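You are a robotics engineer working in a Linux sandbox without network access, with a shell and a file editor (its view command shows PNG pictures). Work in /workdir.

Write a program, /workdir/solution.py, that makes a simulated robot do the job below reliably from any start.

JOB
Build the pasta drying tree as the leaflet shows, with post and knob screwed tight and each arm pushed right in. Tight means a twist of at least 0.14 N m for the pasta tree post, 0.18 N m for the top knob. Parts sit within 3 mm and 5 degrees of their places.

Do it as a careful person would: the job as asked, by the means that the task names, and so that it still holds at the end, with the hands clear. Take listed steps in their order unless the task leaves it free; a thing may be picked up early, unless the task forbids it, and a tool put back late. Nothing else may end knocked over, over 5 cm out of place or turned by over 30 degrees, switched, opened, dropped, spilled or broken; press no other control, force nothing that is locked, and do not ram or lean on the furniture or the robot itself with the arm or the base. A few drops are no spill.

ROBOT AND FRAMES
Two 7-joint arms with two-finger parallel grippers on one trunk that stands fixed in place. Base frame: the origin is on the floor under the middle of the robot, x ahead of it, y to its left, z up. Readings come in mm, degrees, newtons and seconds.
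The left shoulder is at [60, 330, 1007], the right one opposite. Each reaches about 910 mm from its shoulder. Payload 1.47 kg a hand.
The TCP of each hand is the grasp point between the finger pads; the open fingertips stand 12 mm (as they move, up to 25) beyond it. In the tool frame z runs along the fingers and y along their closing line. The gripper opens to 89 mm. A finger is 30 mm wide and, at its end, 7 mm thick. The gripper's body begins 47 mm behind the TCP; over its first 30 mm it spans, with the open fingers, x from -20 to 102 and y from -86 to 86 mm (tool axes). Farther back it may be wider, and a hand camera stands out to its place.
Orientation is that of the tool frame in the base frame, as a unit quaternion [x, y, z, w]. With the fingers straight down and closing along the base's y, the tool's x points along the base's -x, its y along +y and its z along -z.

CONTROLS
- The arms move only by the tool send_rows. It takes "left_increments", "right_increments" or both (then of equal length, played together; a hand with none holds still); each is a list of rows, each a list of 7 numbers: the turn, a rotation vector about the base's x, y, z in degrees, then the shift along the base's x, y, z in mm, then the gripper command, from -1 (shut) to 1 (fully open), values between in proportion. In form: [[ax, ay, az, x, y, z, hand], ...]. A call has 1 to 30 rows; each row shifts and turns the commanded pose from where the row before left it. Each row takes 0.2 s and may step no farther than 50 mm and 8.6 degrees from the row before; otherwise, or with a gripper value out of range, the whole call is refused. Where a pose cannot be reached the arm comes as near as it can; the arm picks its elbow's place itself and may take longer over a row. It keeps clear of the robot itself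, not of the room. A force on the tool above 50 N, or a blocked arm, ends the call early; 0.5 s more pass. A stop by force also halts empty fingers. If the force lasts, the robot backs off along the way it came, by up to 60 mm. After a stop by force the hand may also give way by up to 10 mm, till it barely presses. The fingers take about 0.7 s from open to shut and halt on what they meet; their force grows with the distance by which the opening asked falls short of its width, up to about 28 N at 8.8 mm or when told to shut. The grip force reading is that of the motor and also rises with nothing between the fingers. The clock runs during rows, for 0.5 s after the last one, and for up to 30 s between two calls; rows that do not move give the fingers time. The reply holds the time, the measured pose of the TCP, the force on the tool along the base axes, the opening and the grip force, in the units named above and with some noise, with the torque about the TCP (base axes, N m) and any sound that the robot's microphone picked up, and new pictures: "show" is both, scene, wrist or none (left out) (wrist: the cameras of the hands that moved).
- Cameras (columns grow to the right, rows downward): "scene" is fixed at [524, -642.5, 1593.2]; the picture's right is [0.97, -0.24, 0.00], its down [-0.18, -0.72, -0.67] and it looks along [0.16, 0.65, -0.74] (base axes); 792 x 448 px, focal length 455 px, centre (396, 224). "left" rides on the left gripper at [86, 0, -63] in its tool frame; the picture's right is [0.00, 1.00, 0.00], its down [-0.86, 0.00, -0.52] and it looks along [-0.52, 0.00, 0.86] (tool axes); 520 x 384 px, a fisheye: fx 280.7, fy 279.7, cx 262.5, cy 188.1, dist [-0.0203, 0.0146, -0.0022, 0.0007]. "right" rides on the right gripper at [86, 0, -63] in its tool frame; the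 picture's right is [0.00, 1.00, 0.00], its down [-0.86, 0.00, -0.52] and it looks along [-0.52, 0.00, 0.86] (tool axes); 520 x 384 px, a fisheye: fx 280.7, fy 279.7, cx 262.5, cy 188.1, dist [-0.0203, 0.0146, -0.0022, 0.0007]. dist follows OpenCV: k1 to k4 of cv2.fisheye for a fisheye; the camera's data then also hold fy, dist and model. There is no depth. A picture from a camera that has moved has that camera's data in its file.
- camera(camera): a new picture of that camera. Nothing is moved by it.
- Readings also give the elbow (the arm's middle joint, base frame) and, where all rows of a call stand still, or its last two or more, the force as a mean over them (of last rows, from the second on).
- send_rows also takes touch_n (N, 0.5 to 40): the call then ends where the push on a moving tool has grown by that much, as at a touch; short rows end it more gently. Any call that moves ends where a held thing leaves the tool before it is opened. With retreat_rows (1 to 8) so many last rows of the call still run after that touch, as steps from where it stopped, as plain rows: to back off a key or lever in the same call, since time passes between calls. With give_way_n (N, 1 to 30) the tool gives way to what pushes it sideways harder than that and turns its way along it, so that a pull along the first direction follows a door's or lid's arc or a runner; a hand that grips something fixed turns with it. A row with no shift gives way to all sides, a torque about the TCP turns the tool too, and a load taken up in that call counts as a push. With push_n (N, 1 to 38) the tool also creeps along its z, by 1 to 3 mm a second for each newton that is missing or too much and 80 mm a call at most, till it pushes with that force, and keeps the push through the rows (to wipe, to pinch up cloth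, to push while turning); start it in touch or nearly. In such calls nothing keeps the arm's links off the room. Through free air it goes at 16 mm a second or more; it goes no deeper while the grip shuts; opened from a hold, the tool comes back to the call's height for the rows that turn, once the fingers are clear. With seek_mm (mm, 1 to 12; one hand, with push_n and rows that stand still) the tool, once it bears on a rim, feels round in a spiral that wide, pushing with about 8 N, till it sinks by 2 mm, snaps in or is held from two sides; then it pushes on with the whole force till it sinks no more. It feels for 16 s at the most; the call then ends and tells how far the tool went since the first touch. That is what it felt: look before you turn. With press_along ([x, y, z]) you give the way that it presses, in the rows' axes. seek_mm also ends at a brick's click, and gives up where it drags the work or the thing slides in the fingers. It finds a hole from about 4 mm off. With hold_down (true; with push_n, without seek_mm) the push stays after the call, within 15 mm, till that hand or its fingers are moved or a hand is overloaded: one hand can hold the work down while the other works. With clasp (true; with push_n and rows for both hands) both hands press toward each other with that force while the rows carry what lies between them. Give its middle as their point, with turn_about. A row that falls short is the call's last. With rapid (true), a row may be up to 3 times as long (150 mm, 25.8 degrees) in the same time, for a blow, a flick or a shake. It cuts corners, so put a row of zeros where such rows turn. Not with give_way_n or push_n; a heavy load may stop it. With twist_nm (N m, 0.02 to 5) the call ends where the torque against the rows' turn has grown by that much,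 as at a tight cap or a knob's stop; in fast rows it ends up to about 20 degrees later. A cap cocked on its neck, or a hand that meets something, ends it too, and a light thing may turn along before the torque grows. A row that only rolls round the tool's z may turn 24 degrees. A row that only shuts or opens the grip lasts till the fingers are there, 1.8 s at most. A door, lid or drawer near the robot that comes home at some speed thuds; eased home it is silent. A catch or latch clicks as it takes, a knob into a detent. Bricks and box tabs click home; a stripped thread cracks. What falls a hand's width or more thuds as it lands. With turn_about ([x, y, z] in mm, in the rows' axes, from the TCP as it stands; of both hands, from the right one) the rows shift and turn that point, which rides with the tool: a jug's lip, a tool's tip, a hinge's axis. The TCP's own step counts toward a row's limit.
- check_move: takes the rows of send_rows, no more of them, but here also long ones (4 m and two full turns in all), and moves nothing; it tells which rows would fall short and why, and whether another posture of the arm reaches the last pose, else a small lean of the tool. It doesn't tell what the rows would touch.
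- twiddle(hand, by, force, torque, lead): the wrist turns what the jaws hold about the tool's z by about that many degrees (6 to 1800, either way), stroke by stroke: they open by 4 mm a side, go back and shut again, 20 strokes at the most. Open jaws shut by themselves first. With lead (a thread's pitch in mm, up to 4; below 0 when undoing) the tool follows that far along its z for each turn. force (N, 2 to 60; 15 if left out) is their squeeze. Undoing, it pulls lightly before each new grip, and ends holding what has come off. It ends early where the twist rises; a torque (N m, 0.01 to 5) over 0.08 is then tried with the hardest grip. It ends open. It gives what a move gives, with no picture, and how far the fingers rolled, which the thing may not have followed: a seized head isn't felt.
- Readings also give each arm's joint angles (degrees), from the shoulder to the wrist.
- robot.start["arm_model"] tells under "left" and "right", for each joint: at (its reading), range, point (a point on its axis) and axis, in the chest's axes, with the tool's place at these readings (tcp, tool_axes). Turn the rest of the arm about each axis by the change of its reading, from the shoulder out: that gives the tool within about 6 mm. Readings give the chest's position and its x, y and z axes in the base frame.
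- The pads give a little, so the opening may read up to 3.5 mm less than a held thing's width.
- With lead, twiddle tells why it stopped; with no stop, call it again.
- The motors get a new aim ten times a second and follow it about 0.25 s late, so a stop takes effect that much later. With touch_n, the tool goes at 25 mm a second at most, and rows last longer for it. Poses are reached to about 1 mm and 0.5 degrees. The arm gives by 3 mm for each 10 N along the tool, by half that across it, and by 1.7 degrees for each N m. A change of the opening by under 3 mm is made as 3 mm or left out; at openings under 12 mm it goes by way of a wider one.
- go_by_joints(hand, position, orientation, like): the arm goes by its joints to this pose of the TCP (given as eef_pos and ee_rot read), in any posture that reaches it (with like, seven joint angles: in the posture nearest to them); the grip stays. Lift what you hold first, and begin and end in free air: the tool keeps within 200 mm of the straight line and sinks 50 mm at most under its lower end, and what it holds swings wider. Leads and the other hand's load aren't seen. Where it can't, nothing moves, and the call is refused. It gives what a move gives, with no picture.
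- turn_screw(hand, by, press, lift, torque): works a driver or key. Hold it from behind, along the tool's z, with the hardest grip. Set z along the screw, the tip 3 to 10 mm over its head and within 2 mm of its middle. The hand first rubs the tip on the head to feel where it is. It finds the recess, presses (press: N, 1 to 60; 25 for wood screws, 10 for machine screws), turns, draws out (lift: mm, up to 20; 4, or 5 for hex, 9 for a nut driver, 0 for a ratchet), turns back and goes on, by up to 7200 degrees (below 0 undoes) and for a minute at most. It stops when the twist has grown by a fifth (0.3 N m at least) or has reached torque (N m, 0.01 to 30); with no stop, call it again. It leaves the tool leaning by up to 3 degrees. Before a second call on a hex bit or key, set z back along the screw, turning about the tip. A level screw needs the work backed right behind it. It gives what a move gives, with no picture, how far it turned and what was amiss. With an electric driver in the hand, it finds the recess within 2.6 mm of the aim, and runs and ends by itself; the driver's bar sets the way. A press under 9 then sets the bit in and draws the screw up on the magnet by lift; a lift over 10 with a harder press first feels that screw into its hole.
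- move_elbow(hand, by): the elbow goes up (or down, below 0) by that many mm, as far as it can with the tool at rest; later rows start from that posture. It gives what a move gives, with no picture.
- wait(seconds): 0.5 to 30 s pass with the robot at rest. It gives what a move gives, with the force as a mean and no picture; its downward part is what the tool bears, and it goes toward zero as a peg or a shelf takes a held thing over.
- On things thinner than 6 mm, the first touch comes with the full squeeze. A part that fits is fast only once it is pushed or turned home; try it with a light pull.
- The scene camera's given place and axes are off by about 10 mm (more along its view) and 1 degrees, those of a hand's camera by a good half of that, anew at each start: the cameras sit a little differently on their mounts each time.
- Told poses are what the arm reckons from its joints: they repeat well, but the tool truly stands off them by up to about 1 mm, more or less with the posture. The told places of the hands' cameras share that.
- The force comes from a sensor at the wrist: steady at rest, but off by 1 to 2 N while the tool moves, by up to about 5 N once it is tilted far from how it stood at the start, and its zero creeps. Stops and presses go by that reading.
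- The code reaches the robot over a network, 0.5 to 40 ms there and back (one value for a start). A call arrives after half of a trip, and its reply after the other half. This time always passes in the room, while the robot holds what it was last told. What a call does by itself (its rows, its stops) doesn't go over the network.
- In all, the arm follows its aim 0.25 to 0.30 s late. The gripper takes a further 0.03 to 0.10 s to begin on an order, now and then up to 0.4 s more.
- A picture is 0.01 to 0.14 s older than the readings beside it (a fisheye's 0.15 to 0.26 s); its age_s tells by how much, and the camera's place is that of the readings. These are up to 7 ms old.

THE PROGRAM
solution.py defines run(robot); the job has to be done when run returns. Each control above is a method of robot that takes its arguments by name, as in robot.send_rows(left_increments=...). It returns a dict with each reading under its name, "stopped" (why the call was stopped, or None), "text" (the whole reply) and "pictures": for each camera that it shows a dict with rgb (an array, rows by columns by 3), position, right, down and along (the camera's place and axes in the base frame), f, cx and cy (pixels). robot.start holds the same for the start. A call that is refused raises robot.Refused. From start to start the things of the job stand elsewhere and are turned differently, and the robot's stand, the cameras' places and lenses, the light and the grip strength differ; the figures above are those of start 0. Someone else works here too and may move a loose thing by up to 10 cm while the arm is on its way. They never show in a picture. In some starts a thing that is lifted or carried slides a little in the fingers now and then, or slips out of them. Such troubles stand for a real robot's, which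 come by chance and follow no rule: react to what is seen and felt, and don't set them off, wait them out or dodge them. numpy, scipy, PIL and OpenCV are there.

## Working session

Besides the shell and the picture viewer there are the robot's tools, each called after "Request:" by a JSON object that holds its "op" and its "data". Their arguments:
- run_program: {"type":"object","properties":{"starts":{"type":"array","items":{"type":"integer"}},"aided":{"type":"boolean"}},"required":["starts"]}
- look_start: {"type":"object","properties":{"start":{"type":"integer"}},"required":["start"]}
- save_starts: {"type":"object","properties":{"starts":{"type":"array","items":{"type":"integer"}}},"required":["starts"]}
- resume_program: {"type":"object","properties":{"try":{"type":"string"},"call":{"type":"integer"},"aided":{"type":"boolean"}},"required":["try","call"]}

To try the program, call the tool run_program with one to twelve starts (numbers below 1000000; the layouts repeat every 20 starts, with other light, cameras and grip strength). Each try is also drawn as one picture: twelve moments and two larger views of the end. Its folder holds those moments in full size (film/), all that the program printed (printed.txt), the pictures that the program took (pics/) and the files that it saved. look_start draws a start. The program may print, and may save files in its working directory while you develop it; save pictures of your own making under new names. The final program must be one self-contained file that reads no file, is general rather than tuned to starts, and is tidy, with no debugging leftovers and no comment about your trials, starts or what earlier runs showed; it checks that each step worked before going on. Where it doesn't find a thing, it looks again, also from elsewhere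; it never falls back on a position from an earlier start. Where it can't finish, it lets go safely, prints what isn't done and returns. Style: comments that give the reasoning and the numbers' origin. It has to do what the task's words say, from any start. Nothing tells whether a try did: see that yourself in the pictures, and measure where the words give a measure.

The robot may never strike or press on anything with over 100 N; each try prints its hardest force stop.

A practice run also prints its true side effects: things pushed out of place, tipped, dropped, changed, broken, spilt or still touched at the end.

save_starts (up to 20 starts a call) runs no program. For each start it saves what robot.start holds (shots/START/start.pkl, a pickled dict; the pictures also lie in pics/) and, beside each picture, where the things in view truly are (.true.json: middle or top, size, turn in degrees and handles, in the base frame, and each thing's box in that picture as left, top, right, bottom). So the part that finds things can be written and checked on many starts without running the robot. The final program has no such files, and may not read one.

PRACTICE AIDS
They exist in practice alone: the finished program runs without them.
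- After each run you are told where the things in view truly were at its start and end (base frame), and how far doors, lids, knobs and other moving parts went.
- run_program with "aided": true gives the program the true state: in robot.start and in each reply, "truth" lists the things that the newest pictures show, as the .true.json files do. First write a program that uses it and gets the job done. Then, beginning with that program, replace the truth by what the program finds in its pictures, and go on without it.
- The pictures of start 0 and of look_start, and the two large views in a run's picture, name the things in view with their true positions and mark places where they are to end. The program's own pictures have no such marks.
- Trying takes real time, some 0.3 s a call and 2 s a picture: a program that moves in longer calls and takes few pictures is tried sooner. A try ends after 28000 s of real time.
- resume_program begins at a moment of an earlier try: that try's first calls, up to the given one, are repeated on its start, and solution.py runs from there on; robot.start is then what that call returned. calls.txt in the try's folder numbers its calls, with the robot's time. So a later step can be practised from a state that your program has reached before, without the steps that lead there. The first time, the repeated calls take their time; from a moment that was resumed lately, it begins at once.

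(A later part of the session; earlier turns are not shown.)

```bash
cd /workdir && cat src/f_job.py
```

```text
# ---------------------------------------------------------------- grasps

HOVER = 55.0        # this far over a grasp, the fingers pass over whatever lies in the trays
CAMERA = vec(86, 0, -63)
STEEP = 58.0        # the most that the hand can lean at a part in a tray


def aimed_at(target, R, distance):
    """The tool pose of that orientation whose camera has the target in its picture's middle."""
    return Pose(target - R @ (distance * vec(-0.52, 0, 0.86) + CAMERA), R)


def way_down(hand, tool):
    """From over the trays to just above a grasp. The hand leans forward only at the end: higher
    up that would put the tool in line with the forearm under an upright upper arm, where the
    joints whirl."""
    steep = lean(facing(tool), 22)
    return [hand.within_reach(Pose(at_height(tool.p, z), steep))
            for z in (1000, tool.p[2] + HOVER + 15)] + [tool.shifted(HOVER * UP)]


def rescues(hand, part, pose):
    """The tool poses and openings that take a fallen part so that it can be put right."""
    ahead = hand.bearing(pose.p)
    if part in (LONG, SHORT):
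        # Fingers down, as deep and as wide as the neighbours allow. Shut, they end 25 past the TCP.
        R = lean(ahead + wrap(azimuth_of(pose.axis) - ahead, 180), 0)
        return [(Pose(at_height(pose.p, max(pose.p[2] - depth, TRAY_Z + 1.5) + 25)
                      + along * R[:, 0] + aside * R[:, 1], R), opening)
                for opening, aside in ((24, 0), (17, 0), (17, 3), (17, -3))
                for depth in (20, 6) for along in (0, 20, -20)]
    # Along its axis with its top towards the robot, if it can be; else only to turn it round.
    off = wrap(azimuth_of(-pose.axis) - ahead, 180 if part is SPACER else 360)
    return [(Pose(at_height(pose.p, TRAY_Z + 31) - 10 * heading(ahead + a), lean(ahead + a, tilt)),
             opening) for a in (off, wrap(off, 90)) if abs(a) < 60
            for tilt in (STEEP, 30, 0) for opening in (60, 44) if opening > part.length or a == off]


def grasps(hand, part, pose, tilt):
    """The tool poses and openings that take a resting part so that it can be fitted, best first.
    The TCP lies over the part's middle so that the fingertips keep 2 mm off the tray."""
    ahead = hand.bearing(pose.p)
    if part is POST:        # fingers down, so that the post stands upright in a level hand
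        place = pose(vec(0, 0, -30))
        place[2] = max(place[2] + 8, TRAY_Z + 27)
        return [(Pose(place, lean(azimuth_of(pose.axis), 0)), opening) for opening in (48, 36)]
    if part in (LONG, SHORT):
        azimuth = ahead + wrap(azimuth_of(pose.axis) - ahead, 180)
        return [(Pose(pose.p + 13.5 * UP, lean(azimuth, tilt)), opening) for opening in (24, 17)]
    if part.sides:          # across a pair of faces
        period = 360 / part.sides
        first = ahead + wrap(pose.yaw + 90 - ahead, period)
        azimuths = first + period * vec(0, 1, -1, 2, -2)
    else:
        azimuths = ahead + vec(0, 20, -20, 40, -40, 60, -60, 80, -80)
    rise = {SPACER: 12, KNOB: 15}.get(part, 16)
    return [(Pose(pose.p + rise * UP, lean(azimuth, tilt)), part.width + spare)
            for spare in (24, 12) for azimuth in sorted(azimuths, key=lambda a: abs(a - ahead))]


def arm_hold(backwards):
    """An arm's pose in the tool frame, with its tip ahead of the fingers or behind them."""
    tool = Pose(13.5 * UP, lean(180, 25) if backwards else lean(0, 35))
    return tool.inverse() * lying([0, 0, 0], 0)


def centred(hold, part):
    """A part's pose in the tool frame once the fingers have drawn it to their middle."""
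    R = hold.R
    if part.length > 100:       # along the pads, pointing forward
        axis = unit(hold.axis * [1, 0, 1]) * np.sign(hold.axis[0])
        R = np.column_stack([np.cross([0, -1, 0], axis), [0, -1, 0], axis])
    if part.sides:
        R = R @ turn(UP, wrap(azimuth_of(R[1]), 360 / part.sides))
    return Pose(hold.p * [1, 0, 1], R)


# ---------------------------------------------------------------- the job

# A way to screw: the grip's height and width, the hand's leans to choose from, a stroke's sweep
# and its step in a row (degrees), the turns expected, and the twist to be met so many times.
Way = namedtuple("Way", "z width tilts sweep step turns twist times")
UPRIGHT = (10, 15, 20, 25, 30, 35)
# Each part is run down quickly from above, then tightened slowly to 0.06 N m over the job's
# twist, for the sensor's error. The fingers slip on the post's thin part at about 0.2 N m, so
# a level hand tightens it by its thick part.
SCREWING = {POST: (Way(1003, 16, UPRIGHT, 120, 8, 4, 0.12, 2), Way(885, 26, (75,), 40, 1, 0, 0.20, 2)),
            KNOB: (Way(1049, 33, UPRIGHT, 120, 8, 6, 0.13, 2), Way(1047, 33, UPRIGHT, 40, 1, 0, 0.25, 2))}
PLAY = {POST: 5, KNOB: 6}       # how far over their final height they rest before they are screwed


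class Job:
    def __init__(self, robot):
        readings = dict(robot.start)
        self.left, self.right = (Hand(robot, side, readings) for side in (LEFT, RIGHT))
        self.tree = None
        self.trays = {}
        self.places = {}        # where the first part of each kind was taken from
        self.spot = None        # where the tree is to stand
        self.grasps_tried = []
        self.tried = None       # the part or the hole that an unfinished step was working on

    # ---- getting about

    def park(self, hand):
        """Out of the other hand's way, beside the shoulder."""
        if norm(hand.pose.p - hand.rest.p) > 20:
            with suppress(Shortfall):
                if is_level(hand.pose):
                    hand.move(hand.level_rest)
                else:
                    self.rise(hand)
                    hand.move(hand.rest)
        hand.take_posture(hand.rest)

    def other(self, hand):
        return self.right if hand is self.left else self.left

    def call(self, hand):
        """Gets the hand ready for a step."""
        self.park(self.other(hand))
        self.park(hand)
        return hand

    def rise(self, hand, z=HIGH):
        """Straight up, or towards the shoulder where the arm's reach asks for it."""
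        tool = hand.pose
        if tool.p[2] < z - 10:
            hand.move(hand.within_reach(Pose(at_height(tool.p, z), tool.R)), step=30)

    def calibrate(self, hand):
        for y in (120, 0, 240, -120):
            hand.move(Pose([560, y * hand.sign, 1060], lean(0, 31)))
            view = hand.look()
            hand.tint = table_tint(view)
            view = View(view.picture, view.tool, view.gap, hand.mount, hand.tint)
            for foot in guesses(view, FOOT, resting_poses(FOOT), 1, ()):
                if colour_share(view, FOOT, foot) < 0.6:
                    continue
                views = [view]
                # The foot falls in another part of each picture: azimuth, tilt, distance, aim.
                for azimuth, tilt, distance, aside in ((-35, 50, 300, (0, 70)), (0, 20, 260, (-40, 0)),
                                                       (35, 45, 300, (0, -70)), (0, 45, 230, (20, 0))):
                    azimuth += hand.bearing(foot.p)
                    target = standing(foot.p, azimuth)(vec(*aside, 28))
                    hand.move(aimed_at(target, lean(azimuth, tilt), distance))
                    views.append(hand.look())
                mount, foot, score = calibrate(views, foot)
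                if score > 0.3:     # lower if the foot was moved between the pictures
                    hand.mount = mount
                    views[0].remount(mount)
                    return foot, views[0]
        raise Setback("the foot wasn't found")

    def get_ready(self):
        for hand in (self.left, self.right):
            hand.take_posture(hand.rest)
        _, from_right = self.calibrate(self.call(self.right))
        foot, from_left = self.calibrate(self.call(self.left))
        self.tree = Tree(foot)
        # From the arm's model: about here each hand reaches all round the tree.
        self.spot = free_spot([from_right, from_left], foot.p, vec(640, 40, TABLE_Z), 115)
        # The trays lie to the two sides of the foot.
        self.trays = {hand: foot.p + vec(0, 310 * hand.sign, 0) for hand in (self.left, self.right)}

    # ---- picking up

    def survey(self, hand, part):
        """Looks over the hand's tray, then round it, till such a part is seen. Returns their
        poses, nearest to the tree first, and all loose parts."""
        kinds = (POST, LONG) if hand is self.left else (HEX, SQUARE, SPACER, KNOB, SHORT)
        for dx, dy in ((0, 0), (-70, -130), (70, 110), (70, -130), (-70, 110)):
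            spot = self.trays[hand] + vec(dx - 96, dy * hand.sign, 0)
            self.rise(hand)
            hand.move(Pose(at_height(spot, 1070), lean(0, 22)))
            view = hand.look()
            loose = [(kind, pose) for kind in kinds if self.missing(kind)
                     for pose in find(view, kind, self.missing(kind), self.tree.things())]
            poses = [pose for kind, pose in loose if kind is part]
            if poses:
                return sorted(poses, key=lambda p: norm((p.p - self.tree.frame.p)[:2])), loose
        raise Setback(f"no {part.name} was found")

    def is_astray(self, part, pose):
        """Whether the part has to be put right before it can be taken for the tree. An arm has to
        lie in a slot of its rack; they are 35 apart."""
        if part in (LONG, SHORT) and part in self.places:
            seen = self.places[part].inverse() * pose
            down, across, along = np.abs([seen.p[0], wrap(seen.p[1], 35), seen.p[2]])
            return down > 2 or across > 3.5 or along > 15 or norm(seen.axis[:2]) > 0.04
        return part in (SPACER, KNOB) and pose.axis[2] < 0.5

    def missing(self, part):
        if part in (LONG, SHORT):
            hub = HEX if part is LONG else SQUARE
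            return hub.sides - sum(filled is hub for filled, _ in self.tree.arms)
        return int(part not in self.tree.stack)

    def failures(self, tool):
        return sum(norm(tool.p - other.p) < 5 and norm(turn_between(other.R, tool.R)) < 5
                   for other in self.grasps_tried)

    def choose_grasp(self, hand, part, pose, tilt, neighbours):
        """Of the grasps in reach that keep the hand clear of the other parts, the first among
        those tried least; one with 2 mm to spare if there is one. Returns its tool pose and
        opening, or None."""
        points, options = surface(neighbours + self.tree.things()), []
        for tool, opening in (rescues(hand, part, pose) if self.is_astray(part, pose)
                              else grasps(hand, part, pose, tilt)):
            path = [tool.shifted(UP * z) for z in (0, 20, HOVER)]
            room = min(clearance(p, opening, points) * hand.reaches(p) for p in path)
            if room > 0:
                options.append((self.failures(tool), room < 2, len(options), (tool, opening)))
        return min(options)[-1] if options else None

    def pick(self, hand, part, tilt):
        """Takes such a part out of its tray, with the hand leaning that much."""
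        for _ in range(8):
            poses, loose = self.survey(hand, part)
            options = []
            for pose in poses:
                neighbours = [thing for thing in loose if thing[1] is not pose]
                if grasp := self.choose_grasp(hand, part, pose, tilt, neighbours):
                    options.append((*grasp, pose, neighbours))
            if not options:
                continue
            tool, hand.opening, pose, neighbours = min(options, key=lambda o: self.failures(o[0]))
            self.places.setdefault(part, pose)
            try:
                hand.move(*way_down(hand, tool))
                astray = self.take(hand, part, pose, tilt, neighbours)
            finally:
                self.grasps_tried.append(tool)
            hand.move(*way_down(hand, hand.pose.shifted(-HOVER * UP))[::-1], step=25)
            if hand.part and not astray:
                return
            if hand.part:
                self.put_back(hand)
        raise Setback(f"the {part.name} couldn't be picked up")

    def take(self, hand, part, pose, tilt, neighbours):
        """Someone may move the part meanwhile, so it is looked at again from just above and from
        between the fingers. Ends above it again, with it or without. Tells whether it was astray."""
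        pose, score = refit(hand.look(), part, pose)
        astray = self.is_astray(part, pose)
        grasp = score > 0.55 and self.choose_grasp(hand, part, pose, tilt, neighbours)
        if not grasp:
            return astray
        tool, hand.opening = grasp
        hand.move(tool.shifted(HOVER * UP), exact=True)
        if not hand.feel(-HOVER * UP, 4):
            hand.move(tool, exact=True)
            seen, score = (pose, 1) if astray else refit(hand.look(), part, pose)
            if score > 0.45 and norm(seen.p - pose.p) < 3:
                hold = centred(hand.pose.inverse() * seen, part)
                if hand.shut_on(part.width) or astray and abs(hand.gap - part.length) < 4:
                    hand.part, hand.hold = part, hold
                    hand.origin = self.remedy(hand) if astray else hand.pose
                else:
                    hand.open(grasp[1])
        hand.move(tool.shifted(HOVER * UP), step=12)
        return astray

    def put_back(self, hand):
        """Sets what the hand holds down where it was taken."""
        origin = hand.origin
        self.park(hand)
        hand.move(*way_down(hand, origin), step=30, exact=True)
        hand.feel(-(HOVER + 3) * UP, 4)
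        hand.open(hand.gap + 16)
        hand.move(*way_down(hand, origin)[::-1], step=25)

    def remedy(self, hand):
        """The tool pose that puts a fallen part right. An arm goes into the slot that was emptied
        first. A lying spacer or knob goes to the six-sided hub's old place, where the hand can
        lean backwards: tipped up by 70 degrees, it settles on its end. If the grip doesn't allow
        that, it is laid down there ready for it."""
        part, pose = hand.load[0]
        tool = hand.pose
        if part in (LONG, SHORT):
            slot = self.places[part]
            R = lean(wrap(azimuth_of(slot.axis), 180), 0)
            return Pose(slot.p - R @ hand.hold.p, R)
        spot = self.places[HEX].p
        ahead, tilt = hand.bearing(spot), np.degrees(np.arccos(-tool.axis[2]))
        off = wrap(azimuth_of(-pose.axis) - facing(tool), 180 if part is SPACER else 360)
        if abs(off) < 15 and tilt > STEEP - 3:
            R = lean(ahead, STEEP - 70)
            return Pose(at_height(spot, TRAY_Z + part.length / 2) - R @ hand.hold.p, R)
        return Pose(at_height(spot, tool.p[2]), lean(ahead - np.clip(off, -60, 60), tilt))

    def check_hold(self, hand, view, error=4.0, others=()):
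        """A part may slide in the fingers. A little is allowed for, if it is more than the eye's
        error (mm, and 1.2 degrees with a long part). After more, the part is held too poorly and
< truncated lines 295-484 >
...pen(part.width + 20)
        if not self.confirm(hand, part, above, yaw):
            raise Setback(f"the {part.name} isn't seen on the post")

    def align_hubs(self):
        """The square hub turns freely till the knob is tight. Two of its faces have to be parallel
        to two of the other hub's."""
        tree = self.tree
        for _ in range(3):
            yaw = tree.pose_of(SQUARE).yaw
            skew = wrap(yaw - tree.pose_of(HEX).yaw, 30)
            if abs(skew) < 2.5:
                return
            hand = self.call(self.right)
            ahead = hand.bearing(tree.frame.p)
            self.grip_stack(hand, TREE_Z[SQUARE] + 19, ahead + wrap(yaw - ahead, 90), SQUARE.width)
            hand.swing(tree.frame.p, -skew, step=1.0)
            hand.open(SQUARE.width + 20)
            tree.add(SQUARE, yaw - skew)
            self.inspect(hand, SQUARE)
        raise Setback("the hubs aren't in line")

    def stroke(self, hand, way, sweep):
        """Grips, turns clockwise and lets go. Tells whether it met the twist. Pressing down by
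        3 mm, about 4 N, keeps the foot flat and in its place."""
        zero, start = hand.twist, facing(hand.pose)
        if not hand.shut_on(way.width):
            raise Setback("the fingers missed what they were to turn")
        hand.send([vec(0, 0, 0, 0, 0, -3)])
        # The sensor's zero shifts as the hand turns, by up to 0.02 N m a degree if it is level.
        # So each piece starts afresh, and a stop only counts if it comes early in the stroke and
        # the free hand then reads as before.
        pieces = int(np.ceil(sweep / 40))
        met = any(hand.swing(self.tree.frame.p, -sweep / pieces, way.step, twist_nm=way.twist)
                  for _ in range(pieces))
        hand.send([vec(0, 0, 0, 0, 0, 3)])
        hand.open(way.width + 14)
        return met and wrap(start - facing(hand.pose)) < 30 and hand.twist - zero < 0.05

    def turn_till_stiff(self, part, way):
        """Turns the post or the knob, stroke by stroke. Returns the hand, and whether the twist
        was met as often in a row as the way asks."""
        tree = self.tree

        def at(azimuth, above=0.0):
            return Pose(tree.point(way.z + above), lean(azimuth, tilt))

        # The more upright the hand, the more of a stroke is left to its last joint, and the better
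        # it keeps to the axis.
        options = []
        for tilt in way.tilts:
            for hand in (self.left, self.right):
                azimuths = hand.bearing(tree.frame.p) + np.arange(-way.sweep / 2, way.sweep / 2 + 1, 4)
                options.append(([a for a in azimuths if hand.reaches(at(a, 25))], hand, tilt))
        span, hand, tilt = max(options, key=lambda option: len(option[0]))
        if len(span) < 6:
            raise Setback(f"the {part.name} can't be reached")
        sweep, middle = np.ptp(span), np.mean(span)
        stand_off = at(middle, 45).shifted(-70 * heading(middle))
        self.call(hand)
        hand.opening = way.width + 24
        if is_level(stand_off):
            hand.take_posture(hand.level_rest)
        hand.move(stand_off)
        self.sight_tree(hand)
        hand.move(at(middle, 45), at(middle), step=20)
        met = 0
        for count in range(int(360 * (way.turns + 2) / sweep)):
            hand.move(at(span[-1]), exact=True)
            met = met + 1 if self.stroke(hand, way, sweep) else 0
            tree.add(part, above=PLAY[part] * (1 - count * sweep / 360 / way.turns) if not met and count * sweep < 360 * way.turns else 0)
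            if met == way.times:
                break
            if count % 3 == 0:
                hand.move(at(middle))
                hand.raise_elbow()
                self.sight_tree(hand, spin=True)
        hand.move(at(middle), at(middle, 45), stand_off, step=20)
        return hand, met == way.times

    def screw(self, part):
        quick, slow = SCREWING[part]
        self.turn_till_stiff(part, quick)
        self.tree.add(part)
        hand, tight = self.turn_till_stiff(part, slow)
        if not (tight and self.inspect(hand, part)):
            raise Setback(f"the {part.name} isn't tight and right down")

    # ---- the arms
    # They are a sliding fit and creep out at each jolt, so the tree stays put from here on.

    def aside(self, hand, hub, hole):
        """Where the hole lies as seen from the shoulder: 0 is right behind the post."""
        return wrap(self.tree.hole_azimuth(hub, hole) + 180 - hand.bearing(self.tree.frame.p))

    def plan_arm(self, hand, hub, hole):
        """A near hole is reached from above, with the arm's tip ahead of the fingers. For the
        others the hand rolls about the arm to pass beside the tree, and for the far ones the tip
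        is the end behind the fingers. Returns whether the arm is held so, and the roll."""
        aside = self.aside(hand, hub, hole)
        points = surface(self.tree.besides(self.tree.arm_pose(hub, hole)))
        # From the arm's model: these rolls keep the elbow bent and the joints off their stops.
        for roll in np.interp(abs(aside), (35, 57, 85, 125, 140), (72, 48, 24, 18, 0)) + vec(0, 8, -8, 16):
            plan = abs(aside) < 75, np.sign(aside) * roll
            if (hand.reaches(self.beside(hub, hole, plan, 50, 0))
                    and clearance(self.beside(hub, hole, plan, SEAT, 0), 30, points) > 8):
                return plan
        raise Setback(f"a hole of the {hub.name} can't be reached")

    def beside(self, hub, hole, plan, tip, away):
        """The tool pose for an arm with its tip there, drawn that far away from the arm's line."""
        backwards, roll = plan
        pose = self.tree.arm_pose(hub, hole, tip, roll)
        return pose.shifted(-away * pose.R[:, 0]) * arm_hold(backwards).inverse()

    def come_down(self, hand, goal):
        """Goes over the tree's top to a place beside it."""
        self.rise(hand)
        above = Pose(at_height(goal.p, max(goal.p[2], HIGH + 30)), goal.R)
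        hand.move(hand.within_reach(above), goal, step=30)

    def tip(self, hand, hub, hole):
        """How far the tip of the held arm is from the tree's axis."""
        way = heading(self.tree.hole_azimuth(hub, hole))
        return (self.tree.pose_of(hub).p - hand.load[0][1].p) @ way - hand.part.length / 2

    def push(self, hand, hub, hole):
        """Pushes the held arm on till it goes no further. Unless it is rolled, it catches in the
        hole's mouth. Tells whether it is well inside the hub. The tree tips at 3.8 N, so what is
        left of one push is taken off the next."""
        way, tip = heading(self.tree.hole_azimuth(hub, hole)), self.tip(hand, hub, hole)
        free, bearing = hand.force, 0.0
        for count in range(6):
            touched = hand.worm(way, tip - SEAT + 10, min(3, 3.5 - bearing), (-1) ** count)
            before, tip, bearing = tip, self.tip(hand, hub, hole), (free - hand.force) @ way
            if before - tip < 1 or bearing > 2 or tip < SEAT - 8:
                break
        return (touched or bearing > 2) and tip < hub.width / 2 - 8

    def enter(self, hand, hub, hole, roll):
        """Feels the held arm into the hole. It slides in from within about 1.5 mm, and from a little
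        more above if it can dip between the pads. The tries lie on rings round that aim."""
        tree, clear = self.tree, hub.width / 2 + 4
        way = heading(tree.hole_azimuth(hub, hole))
        side = np.cross(UP, way)
        aim = tree.arm_pose(hub, hole, clear, roll).shifted((1.6 * np.cos(np.radians(roll)) - 1) * UP)
        for above, aside, _ in [(0, 0, 0), *ring(1.8, 0, 5), *ring(3.6, 0, 9)]:
            hand.move(aim.shifted(aside * side + above * UP) * hand.hold.inverse(), step=10, exact=True)
            free = hand.force
            inside, tip = self.push(hand, hub, hole), self.tip(hand, hub, hole)
            passed_by = tip < SEAT - 8
            if inside and not passed_by:
                return
            hand.shift(-way * (clear - tip), step=4)
            if passed_by or (hand.force - free) @ way > 2:
                break
        hand.shift(-way * 12, step=4)
        if (hand.force - free) @ way > 2.5:     # it is fast in the hole, and the tree leans along
            hand.open(26)
            raise TreeLost(f"a {ARM_OF[hub].name} stuck in its hole")
        raise Setback(f"a {hand.part.name} didn't go in")

    def push_home(self, hand, hub, hole, plan, tip):
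        """An arm that went in askew binds short of the hole's floor. A fresh grip frees it for
        the last push. The hand then leaves along its fingers. Tells whether it felt the floor."""
        part = ARM_OF[hub]
        hand.open(26)
        hand.move(self.beside(hub, hole, plan, tip, 0).shifted(-UP), step=10, exact=True)
        home = hand.shut_on(part.width)
        if home:
            hand.part, hand.hold = part, arm_hold(plan[0])
            home = self.push(hand, hub, hole)
        hand.open(30)
        hand.move(self.beside(hub, hole, plan, SEAT + 1, 40), step=15)
        hand.move(self.beside(hub, hole, plan, 40, 110), step=30)
        return home

    def look_down(self, hand, hub, hole, aside=50):
        """Looks straight down on an arm's place, so that its droop doesn't count. The camera is
        that far off its line, to the shoulder's side, lest it merge with an arm beneath."""
        tree = self.tree
        azimuth, way = hand.bearing(tree.frame.p), heading(tree.hole_azimuth(hub, hole))
        side = np.cross(way, UP) * np.copysign(1, self.aside(hand, hub, hole))
        self.rise(hand, HIGH + 30)
        upright = Pose(at_height(hand.pose.p, HIGH + 30), lean(azimuth, 31))
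        lookout = aimed_at(tree.point(1000) - 80 * way + aside * side, upright.R, 190)
        hand.opening = WIDE
        hand.move(hand.within_reach(upright), hand.within_reach(lookout))
        return self.sight_tree(hand, spin=True)

    def sight_arm(self, hand, hub, hole):
        """How far the tip of the hole's arm is from the axis, or None if no arm is seen."""
        for aside in (50, -50):
            tip = self.tree.tip_of(self.look_down(hand, hub, hole, aside), hub, hole)
            if tip is not None:
                return tip
        return None

    def insert(self, hand, hub, hole, plan):
        """Fetches an arm and puts it into the hole. Ends holding it."""
        tree, part = self.tree, ARM_OF[hub]
        backwards, roll = plan
        self.pick(hand, part, 25 if backwards else 35)
        self.show(hand)
        if backwards:
            hand.hold = hand.hold * Pose([0, 0, 0], turn([1, 0, 0], 180))
        # From here the camera sees the hub past the fingers.
        tip = -part.length / 2 - 25 if backwards else 40
        self.come_down(hand, self.beside(hub, hole, plan, tip, 130))
        # This slanting view is good to 2 mm only, the one from above to 1.
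        before = tree.frame
        self.sight_tree(hand)
        if norm(tree.frame.p - before.p) < 4:
            tree.frame = before
        self.tried = hole
        hand.move(self.beside(hub, hole, plan, 50, 35), self.beside(hub, hole, plan, 42, 0), step=25)
        self.enter(hand, hub, hole, roll)
        hand.origin = None
        tree.arms.add((hub, hole))

    def add_arm(self, hand, hub):
        """The farthest free hole comes first, so that no arm is in the hand's way."""
        tree, part = self.tree, ARM_OF[hub]
        self.call(hand)
        hole, tip = self.tried, None
        if hole is None:
            hole = min(tree.free_holes(hub), key=lambda h: abs(self.aside(hand, hub, h)))
            if self.missing(part) == hub.sides:     # so that this hand's own camera places the tree
                self.look_down(hand, hub, hole)
        else:
            tip = self.sight_arm(hand, hub, hole)
        plan = self.plan_arm(hand, hub, hole)
        if tip is not None:
            tree.arms.add((hub, hole))
        if (hub, hole) not in tree.arms:
            self.insert(hand, hub, hole, plan)
            tip = self.tip(hand, hub, hole)
        # The eye is good to about 2 mm. If it still doubts, three pushes to the floor outweigh it.
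        for count in range(3):
            if not hand.part:
                hand.opening = 26
                self.come_down(hand, self.beside(hub, hole, plan, 40, 110))
                hand.move(self.beside(hub, hole, plan, tip or SEAT, 40), step=25)
            felt = self.push_home(hand, hub, hole, plan, tip or SEAT)
            tip = self.sight_arm(hand, hub, hole)
            if tip is None and not felt:
                tree.arms.discard((hub, hole))
                break
            if tip is not None and tip < SEAT + 2 or felt and count == 2:
                return
        raise Setback(f"a {part.name} isn't right in")

    # ---- the whole

    def back_off(self):
        """Leaves both hands empty and parked: loose parts go back, the tree is let go."""
        for hand in (self.left, self.right):
            for _ in range(3):
                with suppress(Setback):
                    if hand.part and hand.origin:
                        self.put_back(hand)
                    if not hand.opening:
                        hand.open(min(hand.gap + 20, WIDE))
                    if self.tree and clearance(hand.pose, hand.gap, surface(self.tree.things())) < 15:
                        hand.shift(-60 * hand.pose.axis)
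                    self.park(hand)
                    break

    def attempt(self, step, *details):
        self.tried, self.grasps_tried, lost = None, [], False
        for tries_left in range(6)[::-1]:
            try:
                if lost:
                    self.find_tree()
                return step(*details)
            except Setback as trouble:
                lost = isinstance(trouble, TreeLost)
                self.back_off()
                if not tries_left:
                    raise

    def steps(self):
        """The leaflet's steps."""
        yield "finding the foot", self.get_ready
        yield "the post on the foot", self.set_post
        yield "the post tight", self.screw, POST
        yield "the tree in reach", self.place_tree
        for part in (HEX, SPACER, SQUARE, KNOB):
            yield f"the {part.name} on the post", self.thread, part
        yield "the hubs in line", self.align_hubs
        yield "the knob tight", self.screw, KNOB
        yield "the tree turned for the arms", self.place_tree
        for hand, hub in ((self.left, HEX), (self.right, SQUARE)):
            for number in range(hub.sides):
                yield f"{ARM_OF[hub].name} {number + 1}", self.add_arm, hand, hub


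def run(robot):
    job = Job(robot)
    steps = list(job.steps())
    try:
        while steps:
            job.attempt(*steps[0][1:])
            steps.pop(0)
    except Setback as trouble:
        print(f"Gave up: {trouble}. Not done:", ", ".join(step[0] for step in steps))
    job.back_off()
```

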